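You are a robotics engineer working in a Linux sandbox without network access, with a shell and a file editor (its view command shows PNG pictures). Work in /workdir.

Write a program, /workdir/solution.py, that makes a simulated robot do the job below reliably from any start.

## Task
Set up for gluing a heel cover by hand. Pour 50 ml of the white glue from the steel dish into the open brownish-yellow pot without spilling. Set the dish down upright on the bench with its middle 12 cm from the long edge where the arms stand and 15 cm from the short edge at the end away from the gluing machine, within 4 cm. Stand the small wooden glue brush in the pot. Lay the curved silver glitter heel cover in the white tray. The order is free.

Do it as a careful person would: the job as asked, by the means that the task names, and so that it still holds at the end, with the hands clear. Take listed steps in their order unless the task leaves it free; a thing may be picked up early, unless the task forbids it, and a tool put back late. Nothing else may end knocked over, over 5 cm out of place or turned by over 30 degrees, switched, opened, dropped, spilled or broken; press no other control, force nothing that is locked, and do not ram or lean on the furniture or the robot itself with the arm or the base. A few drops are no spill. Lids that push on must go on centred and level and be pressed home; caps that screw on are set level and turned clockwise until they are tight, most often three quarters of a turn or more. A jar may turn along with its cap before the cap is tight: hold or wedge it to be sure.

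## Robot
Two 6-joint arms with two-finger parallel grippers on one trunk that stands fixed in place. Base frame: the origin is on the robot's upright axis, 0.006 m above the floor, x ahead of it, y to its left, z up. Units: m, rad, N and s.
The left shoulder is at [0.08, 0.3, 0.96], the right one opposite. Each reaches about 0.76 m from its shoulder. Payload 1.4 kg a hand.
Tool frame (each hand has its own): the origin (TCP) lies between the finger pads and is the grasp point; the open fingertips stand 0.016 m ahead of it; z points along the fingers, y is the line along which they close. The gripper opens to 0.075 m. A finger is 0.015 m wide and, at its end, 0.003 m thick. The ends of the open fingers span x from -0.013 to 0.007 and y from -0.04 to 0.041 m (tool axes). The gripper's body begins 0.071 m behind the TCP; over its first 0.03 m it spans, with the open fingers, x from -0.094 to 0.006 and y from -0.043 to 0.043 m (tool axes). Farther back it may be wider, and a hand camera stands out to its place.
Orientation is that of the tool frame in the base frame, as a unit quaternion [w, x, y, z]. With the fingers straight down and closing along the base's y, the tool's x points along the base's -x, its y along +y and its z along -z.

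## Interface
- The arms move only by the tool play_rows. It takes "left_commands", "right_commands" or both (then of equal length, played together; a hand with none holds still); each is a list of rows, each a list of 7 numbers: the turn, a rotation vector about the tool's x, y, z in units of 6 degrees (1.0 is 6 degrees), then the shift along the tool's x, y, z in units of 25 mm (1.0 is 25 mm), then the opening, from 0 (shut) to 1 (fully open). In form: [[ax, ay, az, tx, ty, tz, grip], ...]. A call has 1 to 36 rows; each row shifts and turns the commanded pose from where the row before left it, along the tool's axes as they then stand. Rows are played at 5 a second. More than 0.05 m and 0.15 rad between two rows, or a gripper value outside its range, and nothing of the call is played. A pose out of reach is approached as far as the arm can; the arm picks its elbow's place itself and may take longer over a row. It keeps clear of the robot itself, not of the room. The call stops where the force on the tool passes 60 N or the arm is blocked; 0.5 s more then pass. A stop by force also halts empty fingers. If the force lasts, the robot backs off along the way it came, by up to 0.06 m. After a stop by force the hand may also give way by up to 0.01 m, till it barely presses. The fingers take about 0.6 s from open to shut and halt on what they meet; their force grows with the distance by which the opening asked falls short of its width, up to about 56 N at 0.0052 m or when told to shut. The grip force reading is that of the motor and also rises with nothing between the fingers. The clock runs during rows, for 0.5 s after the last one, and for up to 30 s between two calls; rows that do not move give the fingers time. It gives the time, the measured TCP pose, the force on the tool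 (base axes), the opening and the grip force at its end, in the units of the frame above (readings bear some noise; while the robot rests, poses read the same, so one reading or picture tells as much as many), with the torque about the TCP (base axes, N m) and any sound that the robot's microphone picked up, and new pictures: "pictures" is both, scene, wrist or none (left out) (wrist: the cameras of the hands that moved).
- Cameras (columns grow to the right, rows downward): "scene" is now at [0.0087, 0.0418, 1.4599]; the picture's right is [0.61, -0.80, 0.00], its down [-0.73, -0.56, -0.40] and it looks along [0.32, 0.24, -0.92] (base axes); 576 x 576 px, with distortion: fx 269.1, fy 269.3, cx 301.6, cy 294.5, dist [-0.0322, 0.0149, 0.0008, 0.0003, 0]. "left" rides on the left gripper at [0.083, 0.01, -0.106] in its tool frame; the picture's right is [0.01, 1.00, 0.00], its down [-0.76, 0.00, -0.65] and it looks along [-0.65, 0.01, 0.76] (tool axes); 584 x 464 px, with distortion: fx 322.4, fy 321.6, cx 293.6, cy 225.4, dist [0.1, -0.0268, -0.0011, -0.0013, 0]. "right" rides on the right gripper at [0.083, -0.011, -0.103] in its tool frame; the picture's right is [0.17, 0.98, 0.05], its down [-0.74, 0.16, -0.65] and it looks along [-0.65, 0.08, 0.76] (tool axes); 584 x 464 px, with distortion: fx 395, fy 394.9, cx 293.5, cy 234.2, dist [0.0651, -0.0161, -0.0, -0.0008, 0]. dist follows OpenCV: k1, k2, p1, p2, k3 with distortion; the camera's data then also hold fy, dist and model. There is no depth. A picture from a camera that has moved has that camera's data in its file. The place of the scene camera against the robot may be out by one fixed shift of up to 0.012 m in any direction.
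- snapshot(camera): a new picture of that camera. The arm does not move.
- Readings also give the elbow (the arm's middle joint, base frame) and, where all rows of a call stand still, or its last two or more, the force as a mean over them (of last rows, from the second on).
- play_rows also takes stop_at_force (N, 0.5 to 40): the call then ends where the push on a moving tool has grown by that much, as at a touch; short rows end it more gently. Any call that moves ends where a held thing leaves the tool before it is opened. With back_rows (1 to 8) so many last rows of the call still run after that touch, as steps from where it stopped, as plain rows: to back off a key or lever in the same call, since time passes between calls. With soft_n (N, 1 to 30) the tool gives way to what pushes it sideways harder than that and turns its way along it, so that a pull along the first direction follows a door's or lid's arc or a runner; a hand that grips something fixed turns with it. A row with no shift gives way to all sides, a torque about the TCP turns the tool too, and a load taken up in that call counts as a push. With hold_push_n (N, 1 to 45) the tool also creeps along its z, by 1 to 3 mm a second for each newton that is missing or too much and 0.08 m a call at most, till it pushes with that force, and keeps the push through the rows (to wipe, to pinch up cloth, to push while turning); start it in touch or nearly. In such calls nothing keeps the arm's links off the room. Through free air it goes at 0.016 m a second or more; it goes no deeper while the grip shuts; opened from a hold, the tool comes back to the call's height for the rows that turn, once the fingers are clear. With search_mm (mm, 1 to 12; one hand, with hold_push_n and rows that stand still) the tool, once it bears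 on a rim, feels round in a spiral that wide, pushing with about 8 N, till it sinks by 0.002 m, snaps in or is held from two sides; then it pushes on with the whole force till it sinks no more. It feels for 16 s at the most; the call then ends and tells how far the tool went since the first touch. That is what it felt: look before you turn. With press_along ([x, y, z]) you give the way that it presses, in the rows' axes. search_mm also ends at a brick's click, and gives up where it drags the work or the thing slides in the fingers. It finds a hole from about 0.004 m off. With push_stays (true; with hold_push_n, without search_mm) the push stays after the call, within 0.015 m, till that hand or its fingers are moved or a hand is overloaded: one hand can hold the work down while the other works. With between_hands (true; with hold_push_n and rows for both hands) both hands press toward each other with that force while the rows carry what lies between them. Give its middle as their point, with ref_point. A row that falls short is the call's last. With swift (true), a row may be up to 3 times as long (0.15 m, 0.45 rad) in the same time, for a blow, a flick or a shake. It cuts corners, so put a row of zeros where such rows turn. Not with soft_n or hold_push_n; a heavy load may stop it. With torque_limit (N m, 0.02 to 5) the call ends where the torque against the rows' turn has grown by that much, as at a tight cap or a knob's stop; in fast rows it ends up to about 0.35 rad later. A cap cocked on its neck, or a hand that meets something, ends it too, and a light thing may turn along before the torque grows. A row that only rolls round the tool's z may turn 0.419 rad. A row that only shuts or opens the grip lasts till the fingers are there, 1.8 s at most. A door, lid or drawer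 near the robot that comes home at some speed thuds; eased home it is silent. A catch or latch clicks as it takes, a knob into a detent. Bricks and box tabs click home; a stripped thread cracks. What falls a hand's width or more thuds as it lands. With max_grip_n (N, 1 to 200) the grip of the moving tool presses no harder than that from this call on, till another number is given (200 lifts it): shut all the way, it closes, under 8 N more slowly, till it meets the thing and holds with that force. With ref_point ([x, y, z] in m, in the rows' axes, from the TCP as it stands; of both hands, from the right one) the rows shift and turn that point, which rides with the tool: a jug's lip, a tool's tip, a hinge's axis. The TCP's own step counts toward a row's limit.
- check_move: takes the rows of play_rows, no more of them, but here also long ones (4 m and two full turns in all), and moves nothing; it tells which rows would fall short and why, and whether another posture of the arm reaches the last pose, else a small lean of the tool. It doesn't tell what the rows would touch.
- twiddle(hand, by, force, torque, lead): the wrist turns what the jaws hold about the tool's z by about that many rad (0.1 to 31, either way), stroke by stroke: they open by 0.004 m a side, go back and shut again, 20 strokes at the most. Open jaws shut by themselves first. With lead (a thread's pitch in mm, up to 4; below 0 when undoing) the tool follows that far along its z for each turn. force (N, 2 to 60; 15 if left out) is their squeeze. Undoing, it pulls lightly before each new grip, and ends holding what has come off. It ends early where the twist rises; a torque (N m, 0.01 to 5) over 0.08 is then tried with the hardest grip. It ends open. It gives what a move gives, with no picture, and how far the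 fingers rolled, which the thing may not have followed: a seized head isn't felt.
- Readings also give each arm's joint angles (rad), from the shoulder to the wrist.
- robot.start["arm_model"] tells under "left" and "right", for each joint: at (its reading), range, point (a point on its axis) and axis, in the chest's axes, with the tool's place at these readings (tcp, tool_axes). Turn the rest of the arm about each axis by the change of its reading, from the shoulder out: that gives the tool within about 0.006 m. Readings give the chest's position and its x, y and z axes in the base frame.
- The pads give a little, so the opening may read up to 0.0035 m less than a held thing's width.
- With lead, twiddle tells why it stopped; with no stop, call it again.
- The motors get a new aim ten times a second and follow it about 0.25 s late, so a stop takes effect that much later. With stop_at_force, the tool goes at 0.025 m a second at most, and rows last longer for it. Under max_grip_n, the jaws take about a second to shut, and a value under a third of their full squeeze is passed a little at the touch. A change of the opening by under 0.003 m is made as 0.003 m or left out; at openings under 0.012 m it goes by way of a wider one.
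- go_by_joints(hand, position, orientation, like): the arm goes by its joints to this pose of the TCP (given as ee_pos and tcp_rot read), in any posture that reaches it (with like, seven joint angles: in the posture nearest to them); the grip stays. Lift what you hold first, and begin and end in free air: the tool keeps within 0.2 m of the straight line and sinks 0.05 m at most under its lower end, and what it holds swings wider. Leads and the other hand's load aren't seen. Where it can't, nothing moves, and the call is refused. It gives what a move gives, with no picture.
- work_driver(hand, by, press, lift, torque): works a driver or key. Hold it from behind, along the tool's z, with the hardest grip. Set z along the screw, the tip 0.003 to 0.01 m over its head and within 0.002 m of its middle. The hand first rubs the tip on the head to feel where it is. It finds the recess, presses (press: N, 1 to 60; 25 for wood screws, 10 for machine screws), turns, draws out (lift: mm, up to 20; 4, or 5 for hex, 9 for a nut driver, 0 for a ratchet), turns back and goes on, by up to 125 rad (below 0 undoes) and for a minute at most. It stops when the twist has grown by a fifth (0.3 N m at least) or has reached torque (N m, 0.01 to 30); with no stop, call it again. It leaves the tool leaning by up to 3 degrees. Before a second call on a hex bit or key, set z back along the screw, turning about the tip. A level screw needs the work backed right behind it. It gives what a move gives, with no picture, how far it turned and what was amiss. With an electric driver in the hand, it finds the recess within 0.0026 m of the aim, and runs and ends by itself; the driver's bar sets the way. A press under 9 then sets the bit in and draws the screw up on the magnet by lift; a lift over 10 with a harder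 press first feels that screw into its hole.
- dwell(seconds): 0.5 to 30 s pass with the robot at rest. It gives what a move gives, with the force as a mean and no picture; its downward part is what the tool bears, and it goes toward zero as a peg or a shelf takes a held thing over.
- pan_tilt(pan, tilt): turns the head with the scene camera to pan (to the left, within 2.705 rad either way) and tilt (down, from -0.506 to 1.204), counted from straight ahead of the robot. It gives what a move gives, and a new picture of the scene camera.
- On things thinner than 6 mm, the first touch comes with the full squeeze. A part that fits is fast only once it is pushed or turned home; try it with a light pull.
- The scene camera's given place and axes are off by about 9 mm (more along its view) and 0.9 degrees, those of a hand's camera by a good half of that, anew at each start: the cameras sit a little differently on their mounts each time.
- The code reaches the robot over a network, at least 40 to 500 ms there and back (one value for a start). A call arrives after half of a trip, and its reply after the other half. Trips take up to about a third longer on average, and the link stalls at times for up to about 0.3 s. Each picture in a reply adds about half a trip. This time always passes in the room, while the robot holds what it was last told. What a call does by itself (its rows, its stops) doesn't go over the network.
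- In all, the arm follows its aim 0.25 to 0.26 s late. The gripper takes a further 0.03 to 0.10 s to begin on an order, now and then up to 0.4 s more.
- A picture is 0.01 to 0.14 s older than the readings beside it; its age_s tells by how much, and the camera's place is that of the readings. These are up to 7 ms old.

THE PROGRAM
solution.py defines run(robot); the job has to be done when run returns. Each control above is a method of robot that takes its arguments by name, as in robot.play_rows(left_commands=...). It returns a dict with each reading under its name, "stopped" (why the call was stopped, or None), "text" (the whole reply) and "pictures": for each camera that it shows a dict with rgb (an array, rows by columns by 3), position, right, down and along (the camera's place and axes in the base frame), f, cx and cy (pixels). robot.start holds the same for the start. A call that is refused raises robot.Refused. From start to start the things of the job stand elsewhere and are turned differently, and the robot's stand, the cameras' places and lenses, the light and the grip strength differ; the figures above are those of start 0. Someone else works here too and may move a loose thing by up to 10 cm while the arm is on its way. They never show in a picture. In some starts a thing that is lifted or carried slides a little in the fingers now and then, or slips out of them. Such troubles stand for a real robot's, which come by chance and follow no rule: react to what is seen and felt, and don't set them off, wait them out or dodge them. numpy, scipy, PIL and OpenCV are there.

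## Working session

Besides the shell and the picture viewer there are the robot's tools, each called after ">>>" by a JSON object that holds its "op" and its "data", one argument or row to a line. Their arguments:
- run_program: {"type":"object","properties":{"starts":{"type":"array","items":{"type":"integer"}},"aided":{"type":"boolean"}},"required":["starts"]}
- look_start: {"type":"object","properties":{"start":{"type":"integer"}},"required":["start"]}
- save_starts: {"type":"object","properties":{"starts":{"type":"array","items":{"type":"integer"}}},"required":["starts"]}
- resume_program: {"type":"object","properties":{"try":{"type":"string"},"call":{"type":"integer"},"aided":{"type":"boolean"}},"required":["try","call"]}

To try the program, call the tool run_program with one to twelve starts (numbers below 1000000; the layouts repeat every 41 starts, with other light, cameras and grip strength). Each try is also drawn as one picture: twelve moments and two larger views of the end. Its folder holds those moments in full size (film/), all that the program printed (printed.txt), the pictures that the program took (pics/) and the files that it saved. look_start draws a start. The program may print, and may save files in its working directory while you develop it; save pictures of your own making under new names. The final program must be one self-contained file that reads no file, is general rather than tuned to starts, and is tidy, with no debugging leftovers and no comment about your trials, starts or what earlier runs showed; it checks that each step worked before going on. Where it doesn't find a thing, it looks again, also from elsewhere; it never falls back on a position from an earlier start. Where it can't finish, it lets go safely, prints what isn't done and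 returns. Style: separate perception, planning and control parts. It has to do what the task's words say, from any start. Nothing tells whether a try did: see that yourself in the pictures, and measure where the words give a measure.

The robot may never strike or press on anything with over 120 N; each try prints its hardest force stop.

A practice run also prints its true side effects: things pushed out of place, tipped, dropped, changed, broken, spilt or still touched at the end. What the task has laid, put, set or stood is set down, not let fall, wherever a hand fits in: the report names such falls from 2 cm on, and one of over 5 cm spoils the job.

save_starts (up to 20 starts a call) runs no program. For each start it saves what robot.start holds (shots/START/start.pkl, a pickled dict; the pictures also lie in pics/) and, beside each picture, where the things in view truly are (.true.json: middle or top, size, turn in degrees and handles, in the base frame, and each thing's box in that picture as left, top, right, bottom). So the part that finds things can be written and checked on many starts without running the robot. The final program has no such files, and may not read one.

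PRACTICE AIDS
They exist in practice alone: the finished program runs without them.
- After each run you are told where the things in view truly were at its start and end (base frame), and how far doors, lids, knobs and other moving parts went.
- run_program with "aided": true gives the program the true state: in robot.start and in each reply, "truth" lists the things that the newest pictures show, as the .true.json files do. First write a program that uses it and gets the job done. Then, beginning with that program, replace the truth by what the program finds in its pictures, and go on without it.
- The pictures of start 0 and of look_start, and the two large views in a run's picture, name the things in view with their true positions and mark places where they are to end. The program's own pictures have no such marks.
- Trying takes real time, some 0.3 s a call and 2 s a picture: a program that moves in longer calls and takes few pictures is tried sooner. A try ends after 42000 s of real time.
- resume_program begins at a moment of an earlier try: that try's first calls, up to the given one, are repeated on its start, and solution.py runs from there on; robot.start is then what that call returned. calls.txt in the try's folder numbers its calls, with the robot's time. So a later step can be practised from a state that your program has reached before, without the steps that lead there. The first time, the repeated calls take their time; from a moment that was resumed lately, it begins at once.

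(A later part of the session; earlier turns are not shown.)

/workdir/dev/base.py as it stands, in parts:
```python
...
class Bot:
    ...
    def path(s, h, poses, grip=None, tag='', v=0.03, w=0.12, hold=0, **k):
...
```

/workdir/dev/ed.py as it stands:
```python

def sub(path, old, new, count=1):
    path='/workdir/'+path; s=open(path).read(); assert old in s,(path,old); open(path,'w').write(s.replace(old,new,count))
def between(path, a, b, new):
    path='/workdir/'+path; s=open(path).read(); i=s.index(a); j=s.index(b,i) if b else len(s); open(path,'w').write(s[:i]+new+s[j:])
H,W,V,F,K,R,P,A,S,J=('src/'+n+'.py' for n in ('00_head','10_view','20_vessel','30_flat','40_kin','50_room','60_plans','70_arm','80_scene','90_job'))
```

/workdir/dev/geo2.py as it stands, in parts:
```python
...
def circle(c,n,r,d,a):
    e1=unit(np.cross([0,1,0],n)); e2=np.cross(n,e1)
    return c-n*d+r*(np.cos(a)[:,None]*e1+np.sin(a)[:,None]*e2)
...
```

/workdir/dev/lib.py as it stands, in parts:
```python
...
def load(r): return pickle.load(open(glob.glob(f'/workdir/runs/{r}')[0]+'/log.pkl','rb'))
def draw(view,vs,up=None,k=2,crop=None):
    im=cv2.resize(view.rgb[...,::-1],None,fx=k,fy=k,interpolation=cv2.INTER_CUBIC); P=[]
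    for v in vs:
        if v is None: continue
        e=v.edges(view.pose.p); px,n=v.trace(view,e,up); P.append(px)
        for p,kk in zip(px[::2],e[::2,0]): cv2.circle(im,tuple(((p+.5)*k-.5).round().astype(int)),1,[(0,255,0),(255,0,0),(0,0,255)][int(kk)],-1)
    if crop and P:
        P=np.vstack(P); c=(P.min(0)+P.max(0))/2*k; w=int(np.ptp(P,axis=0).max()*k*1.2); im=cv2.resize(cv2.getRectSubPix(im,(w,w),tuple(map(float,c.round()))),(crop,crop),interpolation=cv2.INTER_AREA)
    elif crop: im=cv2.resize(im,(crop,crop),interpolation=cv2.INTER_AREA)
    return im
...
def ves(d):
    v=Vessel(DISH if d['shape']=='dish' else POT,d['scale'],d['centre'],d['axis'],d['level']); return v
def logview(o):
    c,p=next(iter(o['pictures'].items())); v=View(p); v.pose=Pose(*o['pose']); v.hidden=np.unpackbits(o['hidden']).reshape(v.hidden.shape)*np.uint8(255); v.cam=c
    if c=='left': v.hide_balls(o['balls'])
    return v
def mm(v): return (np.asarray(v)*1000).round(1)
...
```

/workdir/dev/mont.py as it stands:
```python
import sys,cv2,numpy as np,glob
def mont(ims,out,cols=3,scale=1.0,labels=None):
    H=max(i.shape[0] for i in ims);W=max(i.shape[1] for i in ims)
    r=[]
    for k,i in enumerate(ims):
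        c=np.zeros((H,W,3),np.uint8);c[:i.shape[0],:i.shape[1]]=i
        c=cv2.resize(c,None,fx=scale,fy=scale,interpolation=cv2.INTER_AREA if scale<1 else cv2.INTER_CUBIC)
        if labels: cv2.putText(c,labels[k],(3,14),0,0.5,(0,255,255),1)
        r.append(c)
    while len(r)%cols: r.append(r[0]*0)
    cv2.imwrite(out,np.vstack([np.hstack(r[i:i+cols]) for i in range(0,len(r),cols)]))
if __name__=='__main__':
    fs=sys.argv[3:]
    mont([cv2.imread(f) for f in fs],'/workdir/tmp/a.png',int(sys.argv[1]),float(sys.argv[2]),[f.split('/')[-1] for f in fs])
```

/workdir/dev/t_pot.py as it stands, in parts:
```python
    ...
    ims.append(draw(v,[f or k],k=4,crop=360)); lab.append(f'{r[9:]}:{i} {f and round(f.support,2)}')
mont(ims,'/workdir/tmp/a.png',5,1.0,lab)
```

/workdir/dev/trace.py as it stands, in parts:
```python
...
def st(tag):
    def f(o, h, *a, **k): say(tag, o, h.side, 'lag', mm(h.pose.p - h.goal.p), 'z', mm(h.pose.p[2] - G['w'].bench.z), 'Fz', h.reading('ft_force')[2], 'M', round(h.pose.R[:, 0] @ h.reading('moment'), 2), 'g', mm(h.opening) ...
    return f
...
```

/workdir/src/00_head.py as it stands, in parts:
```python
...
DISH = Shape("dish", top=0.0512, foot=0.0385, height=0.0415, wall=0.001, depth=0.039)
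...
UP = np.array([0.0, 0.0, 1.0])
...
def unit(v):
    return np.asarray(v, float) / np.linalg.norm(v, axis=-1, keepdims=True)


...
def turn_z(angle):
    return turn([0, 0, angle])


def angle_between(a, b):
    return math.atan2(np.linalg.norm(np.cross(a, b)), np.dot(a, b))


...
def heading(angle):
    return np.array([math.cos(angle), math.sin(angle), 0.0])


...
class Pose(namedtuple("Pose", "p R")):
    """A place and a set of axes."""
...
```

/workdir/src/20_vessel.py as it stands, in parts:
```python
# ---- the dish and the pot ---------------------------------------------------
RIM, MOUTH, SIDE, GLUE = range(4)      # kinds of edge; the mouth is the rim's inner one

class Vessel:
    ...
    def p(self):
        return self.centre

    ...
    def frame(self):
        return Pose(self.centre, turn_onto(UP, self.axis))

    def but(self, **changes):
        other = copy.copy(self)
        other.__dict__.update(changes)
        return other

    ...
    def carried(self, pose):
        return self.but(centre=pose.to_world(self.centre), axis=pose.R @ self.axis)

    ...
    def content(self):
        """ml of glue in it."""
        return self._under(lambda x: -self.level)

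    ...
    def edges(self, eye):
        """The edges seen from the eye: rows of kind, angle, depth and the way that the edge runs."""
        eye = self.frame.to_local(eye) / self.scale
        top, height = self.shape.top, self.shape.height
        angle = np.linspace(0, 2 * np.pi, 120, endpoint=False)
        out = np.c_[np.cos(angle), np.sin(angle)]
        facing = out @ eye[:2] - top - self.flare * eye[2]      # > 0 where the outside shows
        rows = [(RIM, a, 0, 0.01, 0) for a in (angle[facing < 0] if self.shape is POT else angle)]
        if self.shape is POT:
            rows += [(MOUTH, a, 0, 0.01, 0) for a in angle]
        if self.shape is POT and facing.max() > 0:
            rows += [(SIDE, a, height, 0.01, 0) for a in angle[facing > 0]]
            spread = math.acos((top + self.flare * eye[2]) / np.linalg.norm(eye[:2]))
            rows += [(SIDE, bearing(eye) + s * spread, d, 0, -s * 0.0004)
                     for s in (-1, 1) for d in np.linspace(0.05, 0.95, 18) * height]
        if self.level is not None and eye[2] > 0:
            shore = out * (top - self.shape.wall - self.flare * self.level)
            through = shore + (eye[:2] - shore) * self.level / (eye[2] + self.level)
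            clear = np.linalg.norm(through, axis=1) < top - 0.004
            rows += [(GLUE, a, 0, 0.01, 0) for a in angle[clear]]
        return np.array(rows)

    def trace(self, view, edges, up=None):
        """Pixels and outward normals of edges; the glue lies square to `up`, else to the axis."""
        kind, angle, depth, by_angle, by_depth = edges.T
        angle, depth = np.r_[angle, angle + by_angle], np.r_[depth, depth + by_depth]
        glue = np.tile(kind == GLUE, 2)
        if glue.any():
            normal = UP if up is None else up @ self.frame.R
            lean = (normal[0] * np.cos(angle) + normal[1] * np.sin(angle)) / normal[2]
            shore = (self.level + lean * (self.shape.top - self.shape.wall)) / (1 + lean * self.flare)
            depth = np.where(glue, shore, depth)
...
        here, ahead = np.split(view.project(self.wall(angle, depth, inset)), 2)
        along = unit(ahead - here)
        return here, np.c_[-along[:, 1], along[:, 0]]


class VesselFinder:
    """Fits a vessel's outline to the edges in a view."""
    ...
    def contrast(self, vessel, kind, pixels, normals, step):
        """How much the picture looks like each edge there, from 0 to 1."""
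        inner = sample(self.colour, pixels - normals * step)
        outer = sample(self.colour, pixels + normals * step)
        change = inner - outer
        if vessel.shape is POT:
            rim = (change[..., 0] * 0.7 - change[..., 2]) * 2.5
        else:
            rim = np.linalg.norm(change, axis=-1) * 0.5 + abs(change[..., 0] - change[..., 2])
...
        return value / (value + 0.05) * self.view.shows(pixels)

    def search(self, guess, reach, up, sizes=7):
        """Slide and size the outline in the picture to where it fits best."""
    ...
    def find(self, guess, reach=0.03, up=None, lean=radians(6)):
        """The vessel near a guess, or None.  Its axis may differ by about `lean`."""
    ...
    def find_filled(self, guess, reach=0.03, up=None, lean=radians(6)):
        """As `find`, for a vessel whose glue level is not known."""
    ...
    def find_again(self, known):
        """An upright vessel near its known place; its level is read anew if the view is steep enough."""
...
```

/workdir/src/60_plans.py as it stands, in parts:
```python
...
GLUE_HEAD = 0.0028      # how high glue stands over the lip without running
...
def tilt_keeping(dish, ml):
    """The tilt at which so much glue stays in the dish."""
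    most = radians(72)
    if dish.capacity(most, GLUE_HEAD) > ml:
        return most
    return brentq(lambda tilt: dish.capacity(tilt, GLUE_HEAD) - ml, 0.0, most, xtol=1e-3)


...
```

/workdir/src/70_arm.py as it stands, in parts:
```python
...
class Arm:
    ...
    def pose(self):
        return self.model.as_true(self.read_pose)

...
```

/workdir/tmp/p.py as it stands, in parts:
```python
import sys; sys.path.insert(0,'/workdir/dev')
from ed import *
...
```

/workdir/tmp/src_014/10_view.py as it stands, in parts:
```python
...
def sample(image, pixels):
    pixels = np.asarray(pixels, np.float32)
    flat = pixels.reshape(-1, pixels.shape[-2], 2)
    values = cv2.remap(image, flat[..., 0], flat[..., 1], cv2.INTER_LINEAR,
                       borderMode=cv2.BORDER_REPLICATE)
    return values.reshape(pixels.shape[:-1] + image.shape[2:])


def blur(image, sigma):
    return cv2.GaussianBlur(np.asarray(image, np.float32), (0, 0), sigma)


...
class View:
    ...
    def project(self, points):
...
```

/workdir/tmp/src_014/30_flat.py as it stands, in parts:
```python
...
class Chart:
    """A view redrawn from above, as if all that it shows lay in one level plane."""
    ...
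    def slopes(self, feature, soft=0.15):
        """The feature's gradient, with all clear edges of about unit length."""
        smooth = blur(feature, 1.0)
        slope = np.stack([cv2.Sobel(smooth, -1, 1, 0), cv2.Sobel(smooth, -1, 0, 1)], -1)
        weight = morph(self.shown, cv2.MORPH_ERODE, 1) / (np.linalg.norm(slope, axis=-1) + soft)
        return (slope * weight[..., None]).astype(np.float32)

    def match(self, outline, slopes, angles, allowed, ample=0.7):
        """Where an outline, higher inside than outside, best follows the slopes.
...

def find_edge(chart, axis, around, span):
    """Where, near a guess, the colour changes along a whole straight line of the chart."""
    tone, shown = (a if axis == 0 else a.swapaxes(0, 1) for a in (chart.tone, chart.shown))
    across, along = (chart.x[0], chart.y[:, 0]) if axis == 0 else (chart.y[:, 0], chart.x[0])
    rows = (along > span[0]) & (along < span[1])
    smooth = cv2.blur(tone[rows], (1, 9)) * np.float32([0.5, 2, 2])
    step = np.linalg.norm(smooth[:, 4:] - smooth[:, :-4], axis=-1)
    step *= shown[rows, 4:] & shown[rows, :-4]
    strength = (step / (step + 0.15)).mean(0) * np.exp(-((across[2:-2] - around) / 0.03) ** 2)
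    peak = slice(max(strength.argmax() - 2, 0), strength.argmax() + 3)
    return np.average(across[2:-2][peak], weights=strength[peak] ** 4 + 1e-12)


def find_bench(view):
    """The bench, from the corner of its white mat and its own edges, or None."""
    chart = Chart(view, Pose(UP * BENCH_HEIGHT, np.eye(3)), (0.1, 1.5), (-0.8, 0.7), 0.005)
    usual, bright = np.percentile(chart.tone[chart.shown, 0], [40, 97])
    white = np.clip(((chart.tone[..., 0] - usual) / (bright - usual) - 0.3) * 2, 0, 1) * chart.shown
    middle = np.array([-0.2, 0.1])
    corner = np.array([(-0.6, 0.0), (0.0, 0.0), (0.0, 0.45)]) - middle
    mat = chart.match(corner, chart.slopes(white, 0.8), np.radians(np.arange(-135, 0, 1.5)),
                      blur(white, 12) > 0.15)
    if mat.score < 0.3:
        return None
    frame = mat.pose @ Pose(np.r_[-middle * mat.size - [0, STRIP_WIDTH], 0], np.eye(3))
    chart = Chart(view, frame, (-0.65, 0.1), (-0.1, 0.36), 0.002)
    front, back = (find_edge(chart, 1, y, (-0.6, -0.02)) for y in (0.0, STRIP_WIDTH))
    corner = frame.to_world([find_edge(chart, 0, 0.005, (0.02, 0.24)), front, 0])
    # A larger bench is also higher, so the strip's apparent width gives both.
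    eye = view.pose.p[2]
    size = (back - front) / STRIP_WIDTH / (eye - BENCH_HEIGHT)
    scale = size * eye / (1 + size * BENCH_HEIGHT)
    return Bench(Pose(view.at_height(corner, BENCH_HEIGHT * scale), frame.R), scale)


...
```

```bash
cd /workdir/dev && export OMP_NUM_THREADS=1; cat > /tmp/a.py <<'E'
import sys; sys.path.insert(0,'/workdir/dev')
from lib import *
ims=[];lab=[]
L=load('018_start7')
for i in (65,67,130,132):
    o=L[i][1]; v=logview(o); k=ves(o['places']['pot']); f=VesselFinder(v).find_again(k)
    ims.append(draw(v,[f or k],k=4,crop=360)); lab.append(f'7:{i} {f and round(f.support,2)}')
for r,I in (('018_start7',(99,101,107)),('018_start44',(104,106,108,112)),('018_start16',(200,202,206,208))):
    L=load(r)
    for i in I:
        o=L[i][1]; v=logview(o); d=ves(o['in_hand']).carried(Pose(*o['tools']['right'])).but(level=None); f=VesselFinder(v).find(d,.025)
        ims.append(draw(v,[f or d],k=4,crop=360)); lab.append(f'{r[9:]}:{i} {f and round(f.support,2)} {np.degrees(angle_between(d.axis,UP)):.0f} {f and np.degrees(angle_between(f.axis,UP)).round()}')
mont(ims,'/workdir/tmp/a.png',5,1.0,lab)
E
python /tmp/a.py; grep -h "aim off" ../runs/016*/trace.txt | cut -c1-80
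```

```text
[101  163.1] aim off [-7.   9.   4.6] tilt [23.3 23.2 18.7] lag [-0.4  1.2  0. ]
[103  168.6] aim off [-6.8  6.6 -2.2] tilt [34.9 34.7 28.6] lag [0.3 0.6 2.9] su
[105  172.3] aim off [-7.3 10.7 -1. ] tilt [40.  39.5 33.4] lag [2.2 1.6 7.5] su
[107  175.8] aim off [-8.2 10.  -0.8] tilt [44.4 43.7 44. ] lag [ 1.5  2.4 13.3]
[109  181.0] aim off [-8.1 10.1 -0.5] tilt [44.6 43.7 44.2] lag [ 3.   3.  13.1]
[111  186.6] aim off [-6.3  4.6  9.5] tilt [0.  0.6 3.4] lag [ 1.7  3.8 16.6] su
[132  195.1] aim off [-22.5  16.6  -5.5] tilt [23.9 23.9  0. ] lag [0.1 0.5 0.8]
[135  199.9] aim off [-22.5  16.6  -5.5] tilt [32.2 32.3  0. ] lag [ 2.1 -0.9  6
[137  204.2] aim off [-22.5  16.6  -5.5] tilt [35.7 35.   0. ] lag [ 3.2 -0.4  5
[139  207.8] aim off [-22.5  16.6  -5.5] tilt [40. 39.  0.] lag [ 5.2 -0.1 11.6]
[141  214.0] aim off [-22.5  16.6  -5.5] tilt [42.9 41.8  0. ] lag [ 5.7  0.4 13
[143  219.8] aim off [-22.5  16.6  -5.5] tilt [0.  2.5 0. ] lag [ 4.  -1.8 13.1]
[166  254.0] aim off [-0.8  0.9 -2.2] tilt [27.  26.4 28.3] lag [-0.4  1.4 -0.2]
[168  259.1] aim off [-0.1  1.3 -5. ] tilt [36.4 35.5 35.7] lag [-0.2  1.4  1. ]
[170  263.2] aim off [ 0.9  0.7 -6.8] tilt [42.3 41.7 40.5] lag [-0.1  1.7  2.4]
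[172  267.1] aim off [ 0.9  1.5 -5.1] tilt [47.5 46.6 51.4] lag [1.1 1.6 5. ] su
[174  272.8] aim off [ 1.5  1.3 -4.9] tilt [48.5 47.8 55.5] lag [1.8 2.4 5.2] su
[176  279.1] aim off [-4.9  3.6  7. ] tilt [0.  0.7 5.4] lag [ 1.7  1.3 17. ] su
```

View /workdir/tmp/a.png

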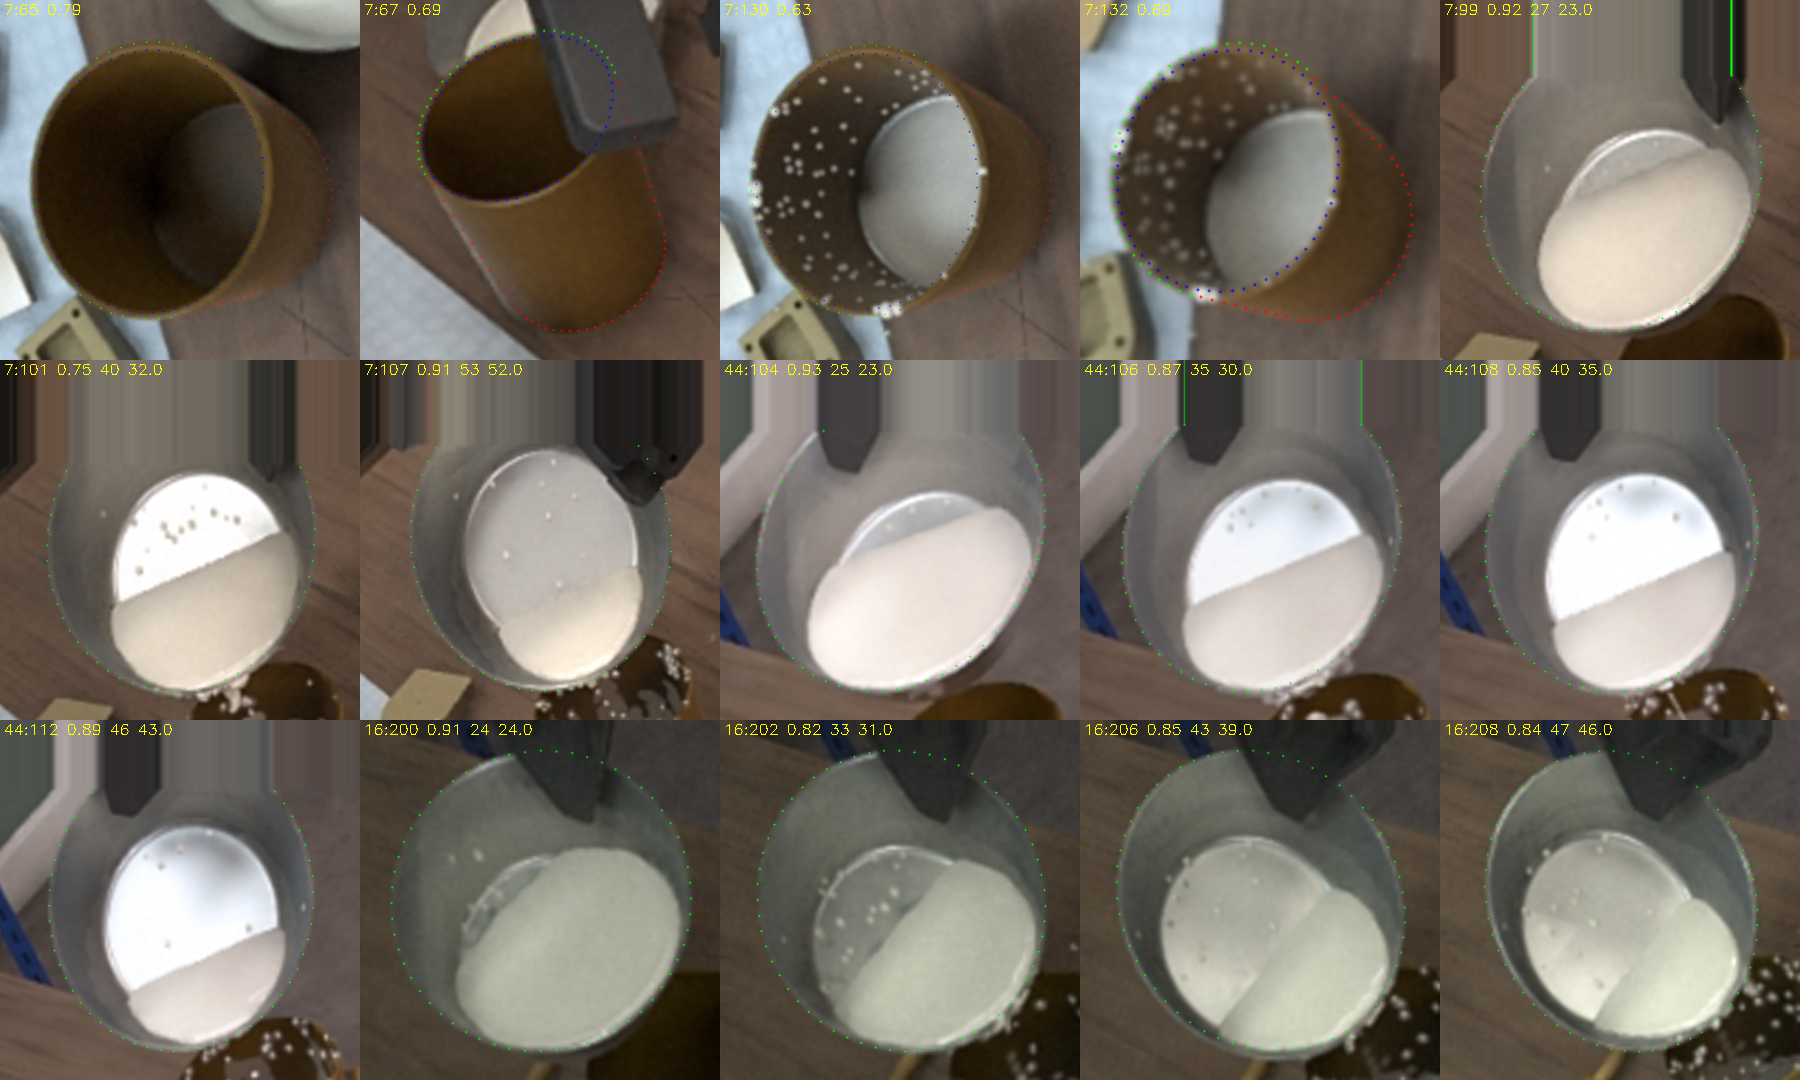

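```bash
cd /workdir/dev && export OMP_NUM_THREADS=1; python - <<'E'
from ed import *
sub(V,'RIM, MOUTH, SIDE, GLUE = range(4) ','RIM, MOUTH, SIDE, FLOOR, GLUE = range(5)')
between(V,'        if self.level is not None and eye[2] > 0:','        return np.array(rows)','''        if self.level is not None:
            kind, depth, wanted = GLUE, self.level, True
        else:       # the upper part of a tipped dish's floor is bare
            kind, depth, wanted = FLOOR, self.shape.depth, out @ self.frame.R[2, :2] > 0.25
        if eye[2] > 0:
            ring = out * (top - self.shape.wall - self.flare * depth)
            through = ring + (eye[:2] - ring) * depth / (eye[2] + depth)
            clear = np.linalg.norm(through, axis=1) < top - 0.004
            rows += [(kind, a, depth, 0.01, 0) for a in angle[clear & wanted]]
''')
sub(V,'inset = (glue | np.tile(kind == MOUTH, 2)) * self.shape.wall','inset = np.tile(np.isin(kind, (MOUTH, FLOOR, GLUE)), 2) * self.shape.wall')
sub(V,'''        value = np.maximum(np.select([kind == GLUE, kind == MOUTH], [change.mean(-1), -change[..., 0]], rim), 0)''',
'''        mouth = np.maximum(-change[..., 0], change[..., 2])       # before shade, or before glue
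        value = np.maximum(np.select([kind == GLUE, kind == MOUTH], [change.mean(-1), mouth], rim), 0)''')
sub('dev/lib.py','[(0,255,0),(255,0,0),(0,0,255)]','[(0,255,0),(255,255,0),(255,0,0),(255,0,255),(0,0,255)]')
E
cat > t_tilt.py <<'E'
from lib import *
import re
ims=[];lab=[]
for r in sys.argv[1:]:
    L=load(r); T=open(f'/workdir/runs/{r}/trace.txt').read().split('\n'); out=[]
    for l in T:
        if 'aim off' in l and 'tilt [0.' not in l:
            i=int(l[1:4]); o=L[i][1]; v=logview(o); d=ves(o['in_hand']).carried(Pose(*o['tools']['right'])).but(level=None); F=VesselFinder(v)
            if not out: p=F.find(ves(o['places']['pot']),.01); up=p.axis if p else UP
            f=F.find(d,.03)
            out.append(f'{np.degrees(angle_between(d.axis,UP)):.1f}/{f and np.degrees(angle_between(f.axis,up)).round(1)}({f and round(f.support,2)})'); last=v,f or d,i
        if 'note dish' in l: lev=float(re.search(r'lev ([\d.]+)',l)[1])
        if 'poured stock' in l and out:
            d=d.but(level=lev/1e3); print(r,*out,'-> by level',np.degrees(tilt_keeping(d,d.content())).round(1),np.degrees(up[:2]).round(1)); out=[]
            ims.append(draw(last[0],[last[1]],k=4,crop=360)); lab.append(f'{r[9:]}:{last[2]}')
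mont(ims,'/workdir/tmp/a.png',5,1.0,lab)
E
python t_tilt.py 018_start7 018_start44 018_start16 016_start10 016_start19 016_start25 014_start12 014_start7 014_start25
```

```text
018_start7 27.4/23.1(0.93) 39.8/32.1(0.78) 46.4/44.1(0.85) 48.3/44.5(0.94) 53.1/48.9(0.89) -> by level 51.2 [-0.2  0.3]
018_start44 25.2/25.9(0.91) 34.6/32.9(0.83) 39.7/37.3(0.81) 44.6/43.0(0.82) 45.5/43.6(0.86) -> by level 48.2 [-0.1  0.6]
018_start16 23.8/24.3(0.88) 33.4/32.2(0.85) 38.4/36.1(0.83) 43.0/38.4(0.84) 47.1/40.9(0.73) -> by level 47.6 [0.1 0.4]
016_start10 23.2/21.6(0.82) 34.7/30.8(0.75) 39.5/37.2(0.73) 43.7/39.4(0.73) 43.7/39.2(0.75) -> by level 42.5 [ 0.2 -1.7]
016_start19 23.9/24.5(0.84) 32.3/31.4(0.87) 35.0/33.6(0.83) 39.0/36.3(0.83) 41.8/38.1(0.81) -> by level 41.8 [0.4 2.6]
016_start25 26.4/27.5(0.83) 35.5/34.8(0.82) 41.7/39.8(0.72) 46.6/47.7(0.75) 47.8/48.8(0.73) -> by level 48.8 [-0.3  1.2]
```

View /workdir/tmp/a.png

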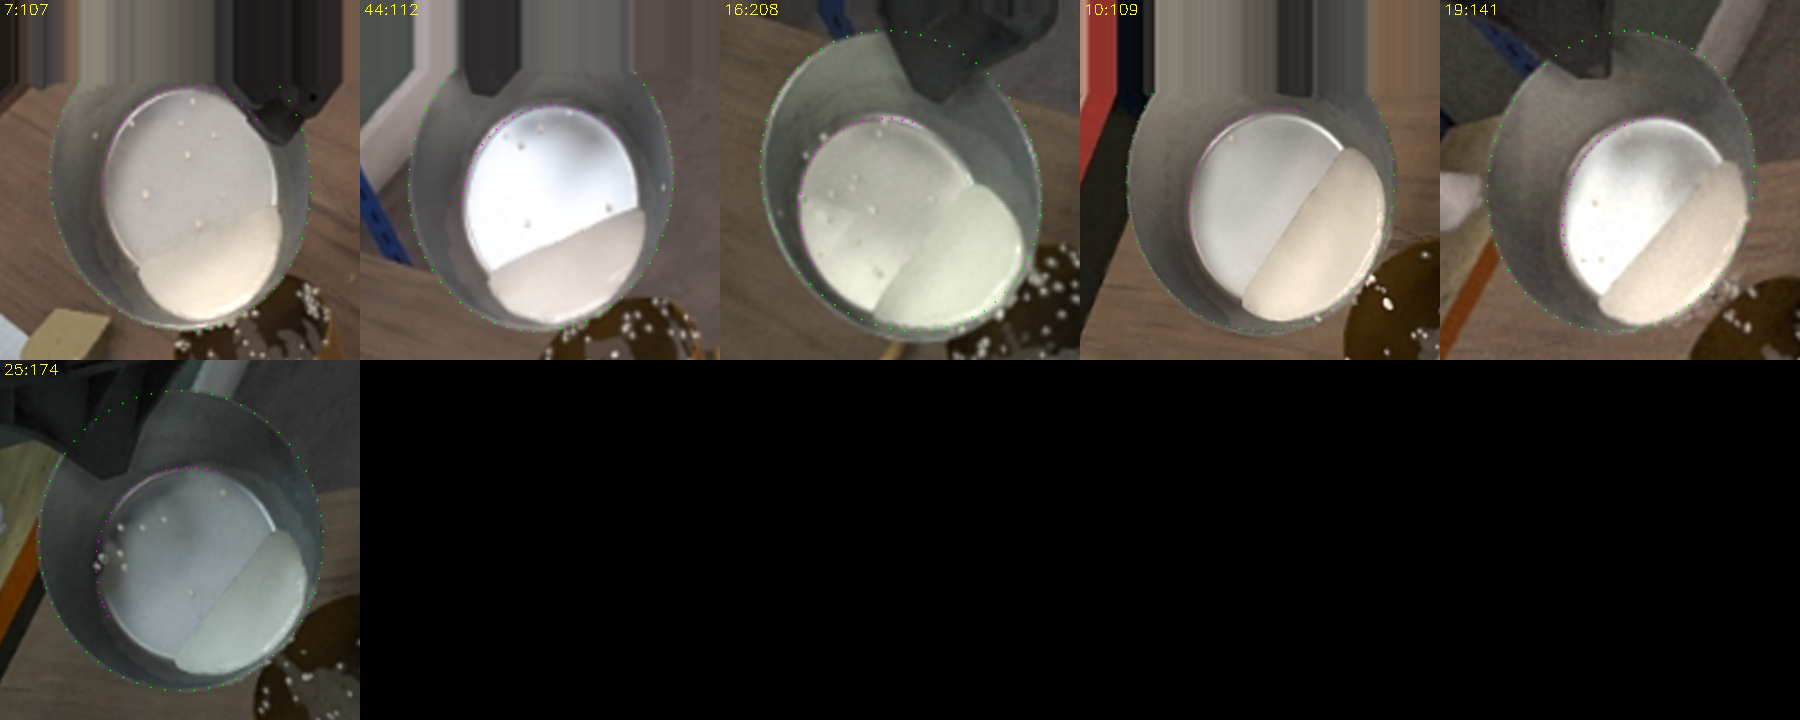

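```bash
cd /workdir/dev && export OMP_NUM_THREADS=1; python - <<'E'
from ed import *
sub(V,'RIM, MOUTH, SIDE, FLOOR, GLUE = range(5)','RIM, MOUTH, SIDE, GLUE = range(4) ')
between(V,'        if self.level is not None:\n            kind','        return np.array(rows)','''        if self.level is not None and eye[2] > 0:
            shore = out * (top - self.shape.wall - self.flare * self.level)
            through = shore + (eye[:2] - shore) * self.level / (eye[2] + self.level)
            clear = np.linalg.norm(through, axis=1) < top - 0.004
            rows += [(GLUE, a, 0, 0.01, 0) for a in angle[clear]]
''')
sub(V,'(MOUTH, FLOOR, GLUE)','(MOUTH, GLUE)')
E
cat > t_tilt.py <<'E'
from lib import *
import re
def read(view,dish):
    down=unit(np.cross(np.cross(UP,dish.axis),dish.axis)); s=dish.scale
    floor=Pose(dish.centre-dish.axis*DISH.depth*s,np.c_[down,np.cross(dish.axis,down),dish.axis])
    c=Chart(view,floor,(-.055,.055),(-.055,.055),.0008)
    a=np.radians(np.arange(90,271,10)); r=(DISH.top-DISH.wall-dish.flare*DISH.depth)*s
    f=c.match(r*np.c_[np.cos(a),np.sin(a)],c.slopes(c.tone[...,0],.5),[0],np.hypot(c.x,c.y)<.008)
    best=(-1,)
    for yaw in np.arange(-4,5)*.025:
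        c=Chart(view,Pose(f.pose.p,floor.R@turn_z(yaw)),(-.03,.032),(-.022,.022),.0005)
        t=blur(c.tone,1.0)*np.float32([1,2,2]); g=np.linalg.norm(cv2.blur(t[:,4:]-t[:,:-4],(1,15)),axis=-1); st=(g/(g+.15)).mean(0)
        k=st.argmax(); pk=slice(max(k-3,0),k+4); best=max(best,(st.max(),np.average(c.x[0,2:-2][pk],weights=st[pk]**4),yaw,np.median(st)))
    x=best[1]/s/f.size
    tilt=brentq(lambda t:DISH.top-DISH.wall-(DISH.depth+GLUE_HEAD/math.cos(t))/math.tan(t)-x,.2,1.4)
    c=Chart(view,Pose(f.pose.p,floor.R@turn_z(best[2])),(-.055,.055),(-.055,.055),.0005); im=np.clip(sample(view.rgb,view.project(c.points)),0,255)[...,::-1].copy()
    for b in a: cv2.circle(im,(int(110+r*f.size*math.cos(b)/.0005),int(110+r*f.size*math.sin(b)/.0005)),1,(0,0,255),-1)
    for y in (70,110,150): cv2.circle(im,(int(110+best[1]/.0005),y),1,(0,0,255),-1)
    return np.degrees(tilt),f,best,im
ims=[];lab=[]
for r in sys.argv[1:]:
    L=load(r); T=open(f'/workdir/runs/{r}/trace.txt').read().split('\n'); out=[]
    for l in T:
        if 'aim off' in l and 'tilt [0.' not in l:
            i=int(l[1:4]); o=L[i][1]; v=logview(o); d=ves(o['in_hand']).carried(Pose(*o['tools']['right'])).but(level=None); F=VesselFinder(v)
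            if angle_between(d.axis,UP)<.53: continue
            f=F.find(d,.03,lean=radians(.5)); t,m,b,im=read(v,f)
            out.append(f'{np.degrees(angle_between(d.axis,UP)):.1f}/{t:.1f}({m.size:.2f} {m.score:.2f} {b[0]:.2f} {b[3]:.2f})'); ims.append(im); lab.append(f'{r[9:]}:{i}')
        if 'note dish' in l: lev=float(re.search(r'lev ([\d.]+)',l)[1])
        if 'poured stock' in l and out:
            d=d.but(level=lev/1e3); print(r,*out,'-> by level',np.degrees(tilt_keeping(d,d.content())).round(1)); out=[]
mont(ims,'/workdir/tmp/a.png',8,1.0,lab)
E
python t_tilt.py 018_start7 018_start44 018_start16 016_start10 016_start19 016_start25
```

```text
018_start7 39.8/37.5(1.01 0.70 0.64 0.08) 46.4/42.7(1.00 0.64 0.58 0.07) 48.3/47.0(0.98 0.62 0.51 0.09) 53.1/28.2(0.97 0.61 0.26 0.09) -> by level 51.2
018_start44 34.6/37.9(0.98 0.68 0.51 0.05) 39.7/43.2(0.99 0.72 0.49 0.04) 44.6/48.1(0.98 0.70 0.48 0.07) 45.5/49.4(0.99 0.72 0.53 0.08) -> by level 48.2
018_start16 33.4/35.2(1.04 0.65 0.51 0.08) 38.4/40.7(1.01 0.64 0.36 0.12) 43.0/44.5(0.99 0.68 0.23 0.09) 47.1/48.2(0.99 0.68 0.24 0.10) -> by level 47.6
016_start10 34.7/34.7(1.01 0.62 0.36 0.07) 39.5/39.3(0.99 0.70 0.41 0.07) 43.7/43.7(0.99 0.69 0.37 0.08) 43.7/44.3(0.99 0.70 0.41 0.08) -> by level 42.5
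016_start19 32.3/64.7(1.02 0.63 0.52 0.10) 35.0/38.1(0.98 0.66 0.36 0.10) 39.0/41.9(0.98 0.69 0.39 0.09) 41.8/44.7(0.99 0.70 0.46 0.10) -> by level 41.8
016_start25 35.5/39.9(0.97 0.63 0.38 0.13) 41.7/46.1(0.98 0.62 0.28 0.13) 46.6/28.5(0.98 0.59 0.34 0.11) 47.8/28.9(0.99 0.61 0.46 0.13) -> by level 48.8
```

View /workdir/tmp/a.png

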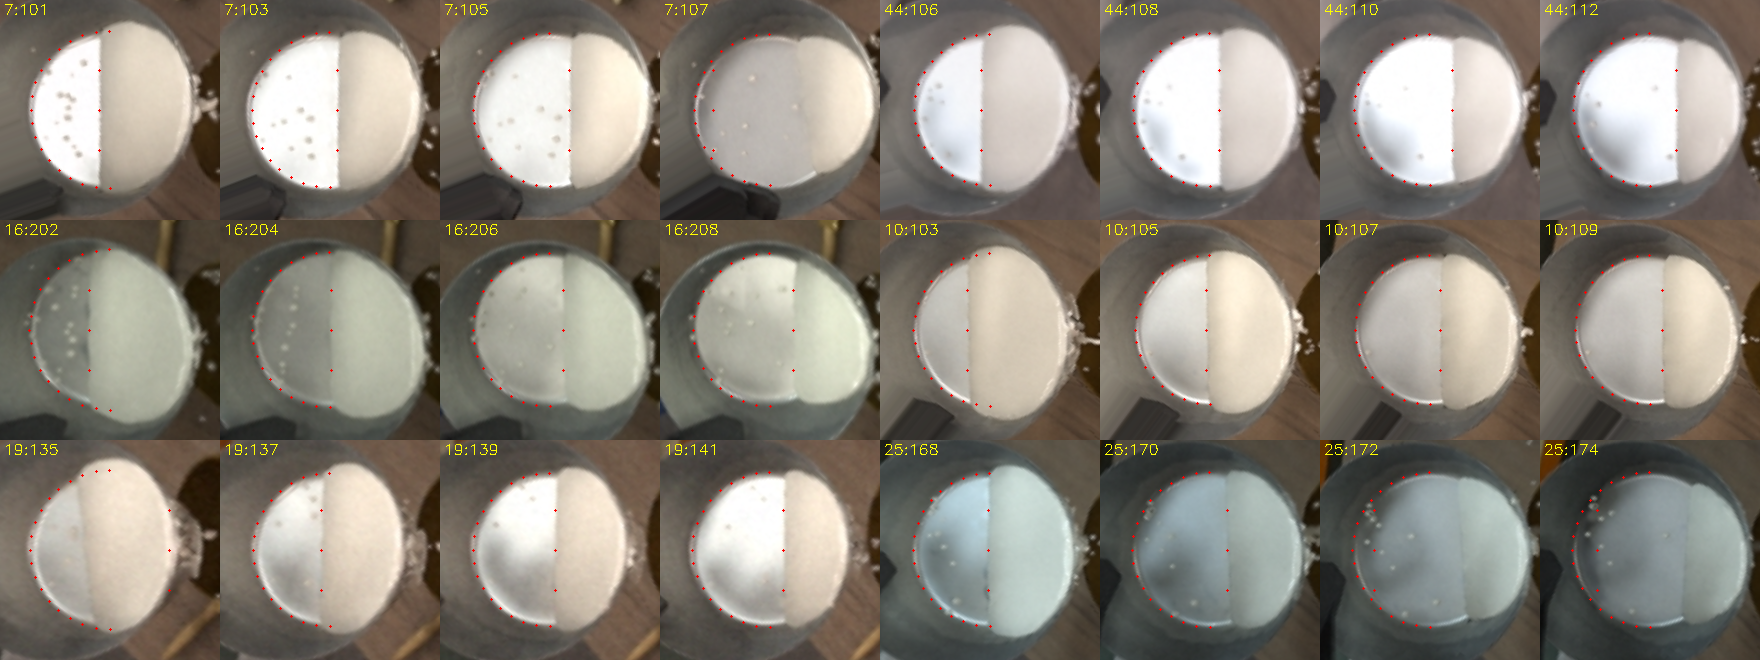

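```bash
cd /workdir/dev && export OMP_NUM_THREADS=1; cat > t_lev.py <<'E'
from lib import *
ims=[];lab=[]
for r in sys.argv[1:]:
    L=load(r); T=[l for l in open(f'/workdir/runs/{r}/trace.txt') if 'aim off' in l]
    for l in T[:2]:
        i=int(l[1:4]); o=L[i][1]; v=logview(o); d=ves(o['in_hand']).carried(Pose(*o['tools']['right'])); F=VesselFinder(v)
        R=[F.find(d.but(level=None),.045),F.find(d.but(level=None),.045,lean=radians(1))]
        if 'tilt [0.' in l: R.append(F.find_filled(d,.045))
        print(r,i,[f and (mm(d.p-f.p).tolist(),float(round(f.support,2))) for f in R])
        ims.append(draw(v,[R[-1] or d],k=4,crop=300)); lab.append(f'{r[9:]}:{i}')
mont(ims,'/workdir/tmp/a.png',6,1.0,lab)
E
python t_lev.py 018_start7 018_start44 018_start16 016_start10 016_start19 016_start25; grep -h -A3 "hold" ../runs/016_start19/trace.txt | head -12 | cut -c1-150
```

```text
018_start7 93 [([4.7, 4.4, 1.4], 0.89), ([4.4, 5.2, 2.1], 0.87), ([2.6, 9.7, 6.2], 0.86)]
018_start7 99 [([4.8, 6.1, -0.3], 0.93), ([4.1, 8.5, 1.5], 0.92)]
018_start44 100 [([-8.7, 5.2, 16.9], 0.7), ([-8.0, 2.9, 15.7], 0.73), ([-8.1, 2.9, 15.7], 0.8)]
018_start44 104 [([-2.4, -15.2, 1.4], 0.96), ([-3.2, -12.4, 3.4], 0.92)]
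018_start16 195 [([-2.8, 4.4, -7.4], 0.88), ([-2.5, 3.8, -8.0], 0.9), ([-4.7, 8.3, -3.6], 0.84)]
018_start16 200 [([-1.4, -0.1, -9.0], 0.92), ([-1.1, -0.7, -9.5], 0.92)]
016_start10 101 [([-8.0, 13.0, 7.5], 0.92), ([-7.1, 11.9, 4.3], 0.72)]
016_start10 103 [([-7.9, 10.9, 1.0], 0.84), ([-12.5, 21.7, 10.7], 0.73)]
016_start19 132 [([-10.5, -2.5, -11.6], 0.87), ([-10.0, -5.1, -12.8], 0.87)]
016_start19 135 [([-8.2, -3.5, -13.7], 0.84), ([-8.0, -4.7, -14.2], 0.8)]
016_start25 166 [([-2.3, 4.9, -0.1], 0.85), ([-2.0, 4.2, -0.5], 0.84)]
016_start25 168 [([-1.6, 5.5, -2.7], 0.81), ([-1.5, 5.4, -2.8], 0.79)]
[119  175.8] hold 26.2 axis [ 0.6 -0.1] g 3.5 trim [ 9.9  0.7 10.9] lag [-0.9  0.2  4.3]
[121  178.5] hold 27.0 axis [ 2.7 -1.2] g 3.5 trim [3.5 0.2 3.8] lag [-5.9 -4.  -8.4]
[126  185.7] hold 22.4 axis [3.5 0.5] g 3.2 trim [5.2 6.7 7.2] lag [-1.  -0.2 -3.7]
[132  195.1] aim off [-22.5  16.6  -5.5] tilt [23.9 23.9  0. ] lag [0.1 0.5 0.8] None
[134  199.9] hold 11.0 axis [-4.1 30.3] g 2.4 trim [10.3  1.9 21.9] lag [ 2.1 -0.9  6.4]
[135  199.9] aim off [-22.5  16.6  -5.5] tilt [32.2 32.3  0. ] lag [ 2.1 -0.9  6.4] None
[137  204.2] aim off [-22.5  16.6  -5.5] tilt [35.7 35.   0. ] lag [ 3.2 -0.4  5.3] None
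[139  207.8] aim off [-22.5  16.6  -5.5] tilt [40. 39.  0.] lag [ 5.2 -0.1 11.6] None
--
[146  227.9] hold 5.3 axis [3.3 1.7] g 2.1 trim [0. 0. 0.] lag [-10.7   2.6  -8.3]
[152  236.1] touch_down True right lag [ 0.  -0.7  5. ] z 45.3 Fz 1.3 M 0.15 g 2.1 50.0
[156  240.6] set_grip None right lag [ 0.  -0.7  5. ] z 45.3 Fz 0.5 M 0.06 g 28.3 0.2
```

View /workdir/tmp/a.png

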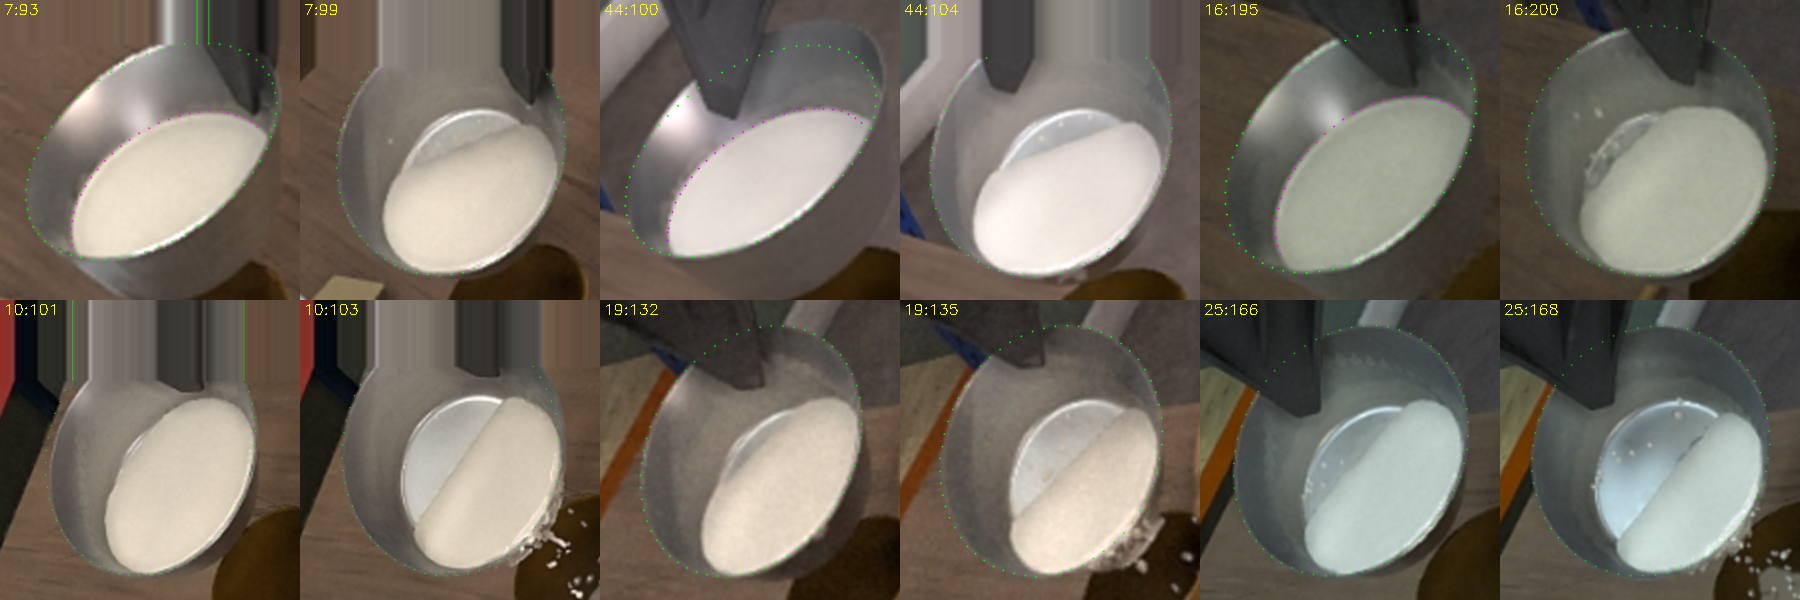

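```bash
cd /workdir/dev && export OMP_NUM_THREADS=1; python - <<'E'
from ed import *
between(F,'def find_edge','def find_bench','''def find_edge(chart, axis, around, span, reach=0.03):
    """How clearly and where, near a guess, the colour changes along a whole straight line of the chart."""
    tone, shown = (a if axis == 0 else a.swapaxes(0, 1) for a in (chart.tone, chart.shown))
    across, along = (chart.x[0], chart.y[:, 0]) if axis == 0 else (chart.y[:, 0], chart.x[0])
    rows = (along > span[0]) & (along < span[1])
    smooth = cv2.blur(tone[rows], (1, 9)) * np.float32([0.5, 2, 2])
    step = np.linalg.norm(smooth[:, 4:] - smooth[:, :-4], axis=-1)
    step *= shown[rows, 4:] & shown[rows, :-4]
    strength = (step / (step + 0.15)).mean(0) * np.exp(-((across[2:-2] - around) / reach) ** 2)
    peak = slice(max(strength.argmax() - 2, 0), strength.argmax() + 3)
    return strength.max(), np.average(across[2:-2][peak], weights=strength[peak] ** 4 + 1e-12)


def read_tilt(view, dish):
    """The tilt of a pouring dish, from where the glue's shore crosses its floor, or None."""
    def shore(tilt):
        return (DISH.top - DISH.wall - DISH.depth / math.tan(tilt) - 0.001) * dish.scale

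    down = unit(np.cross(np.cross(UP, dish.axis), dish.axis))
    floor = Pose(dish.p - dish.axis * DISH.depth * dish.scale, np.c_[down, np.cross(dish.axis, down), dish.axis])
    chart = Chart(view, floor, (-0.055, 0.055), (-0.055, 0.055), 0.0008)
    bare = np.array([heading(a)[:2] for a in np.radians(np.arange(90, 271, 10))]) * DISH.foot * dish.scale
    found = chart.match(bare, chart.slopes(chart.tone[..., 0], 0.5), [0], np.hypot(chart.x, chart.y) < 0.009)
    charts = [Chart(view, Pose(found.pose.p, floor.R @ turn_z(skew)), (-0.028, 0.028), (-0.02, 0.02), 0.0006)
              for skew in np.arange(-3, 4) * 0.05]
    clear, at = max(find_edge(c, 0, shore(angle_between(dish.axis, UP)), (-0.02, 0.02), 0.016) for c in charts)
    return brentq(lambda tilt: shore(tilt) - at / found.size, 0.2, 1.4) if found.score > 0.45 and clear > 0.17 else None


''')
sub(F,'front, back = (find_edge(chart, 1, y, (-0.6, -0.02)) for','front, back = (find_edge(chart, 1, y, (-0.6, -0.02))[1] for')
sub(F,'[find_edge(chart, 0, 0.005, (0.02, 0.24)), front, 0]','[find_edge(chart, 0, 0.005, (0.02, 0.24))[1], front, 0]')
E
cat > t_tilt.py <<'E'
from lib import *
import re,lib
fe=lib.find_edge; C=[]
def spy(*a): C.append(fe(*a)); return C[-1]
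lib.find_edge=spy
for r in sys.argv[1:]:
    L=load(r); T=open(f'/workdir/runs/{r}/trace.txt').read().split('\n'); out=[]
    for l in T:
        if 'aim off' in l and 'tilt [0.' not in l:
            i=int(l[1:4]); o=L[i][1]; v=logview(o); d=ves(o['in_hand']).carried(Pose(*o['tools']['right'])).but(level=None); F=VesselFinder(v)
            f=F.find(d,.03); C.clear(); t=f and read_tilt(v,f.but(axis=d.axis))
            out.append(f'{np.degrees(angle_between(d.axis,UP)):.1f}/{t and np.degrees(t-angle_between(d.axis,UP)).round(1)}({C and max(C)[0].round(2):.2f})')
        if 'note dish' in l: lev=float(re.search(r'lev ([\d.]+)',l)[1])
        if 'poured stock' in l and out:
            d=d.but(level=lev/1e3); print(r,*out,'-> by level',np.degrees(tilt_keeping(d,d.content())-angle_between(d.axis,UP)).round(1)); out=[]
E
python t_tilt.py 018_start7 018_start44 018_start16 016_start10 016_start19 016_start25
```

```text
018_start7 27.4/0.9(0.23) 39.8/-4.0(0.46) 46.4/-6.0(0.37) 48.3/-3.5(0.41) 53.1/-2.9(0.18) -> by level -1.9
018_start44 25.2/3.0(0.24) 34.6/0.7(0.44) 39.7/1.1(0.40) 44.6/1.3(0.41) 45.5/1.6(0.43) -> by level 2.7
018_start16 23.8/None(0.14) 33.4/-0.1(0.39) 38.4/0.1(0.27) 43.0/-0.4(0.22) 47.1/-1.1(0.20) -> by level 0.5
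016_start10 23.2/None(0.04) 34.7/-2.7(0.33) 39.5/-2.1(0.39) 43.7/-2.0(0.36) 43.7/-1.5(0.41) -> by level -1.2
016_start19 23.9/None(0.16) 32.3/0.3(0.30) 35.0/1.2(0.35) 39.0/0.9(0.36) 41.8/0.6(0.44) -> by level -0.0
016_start25 26.4/None(0.13) 35.5/2.4(0.33) 41.7/2.1(0.27) 46.6/3.1(0.22) 47.8/3.0(0.28) -> by level 1.0
```

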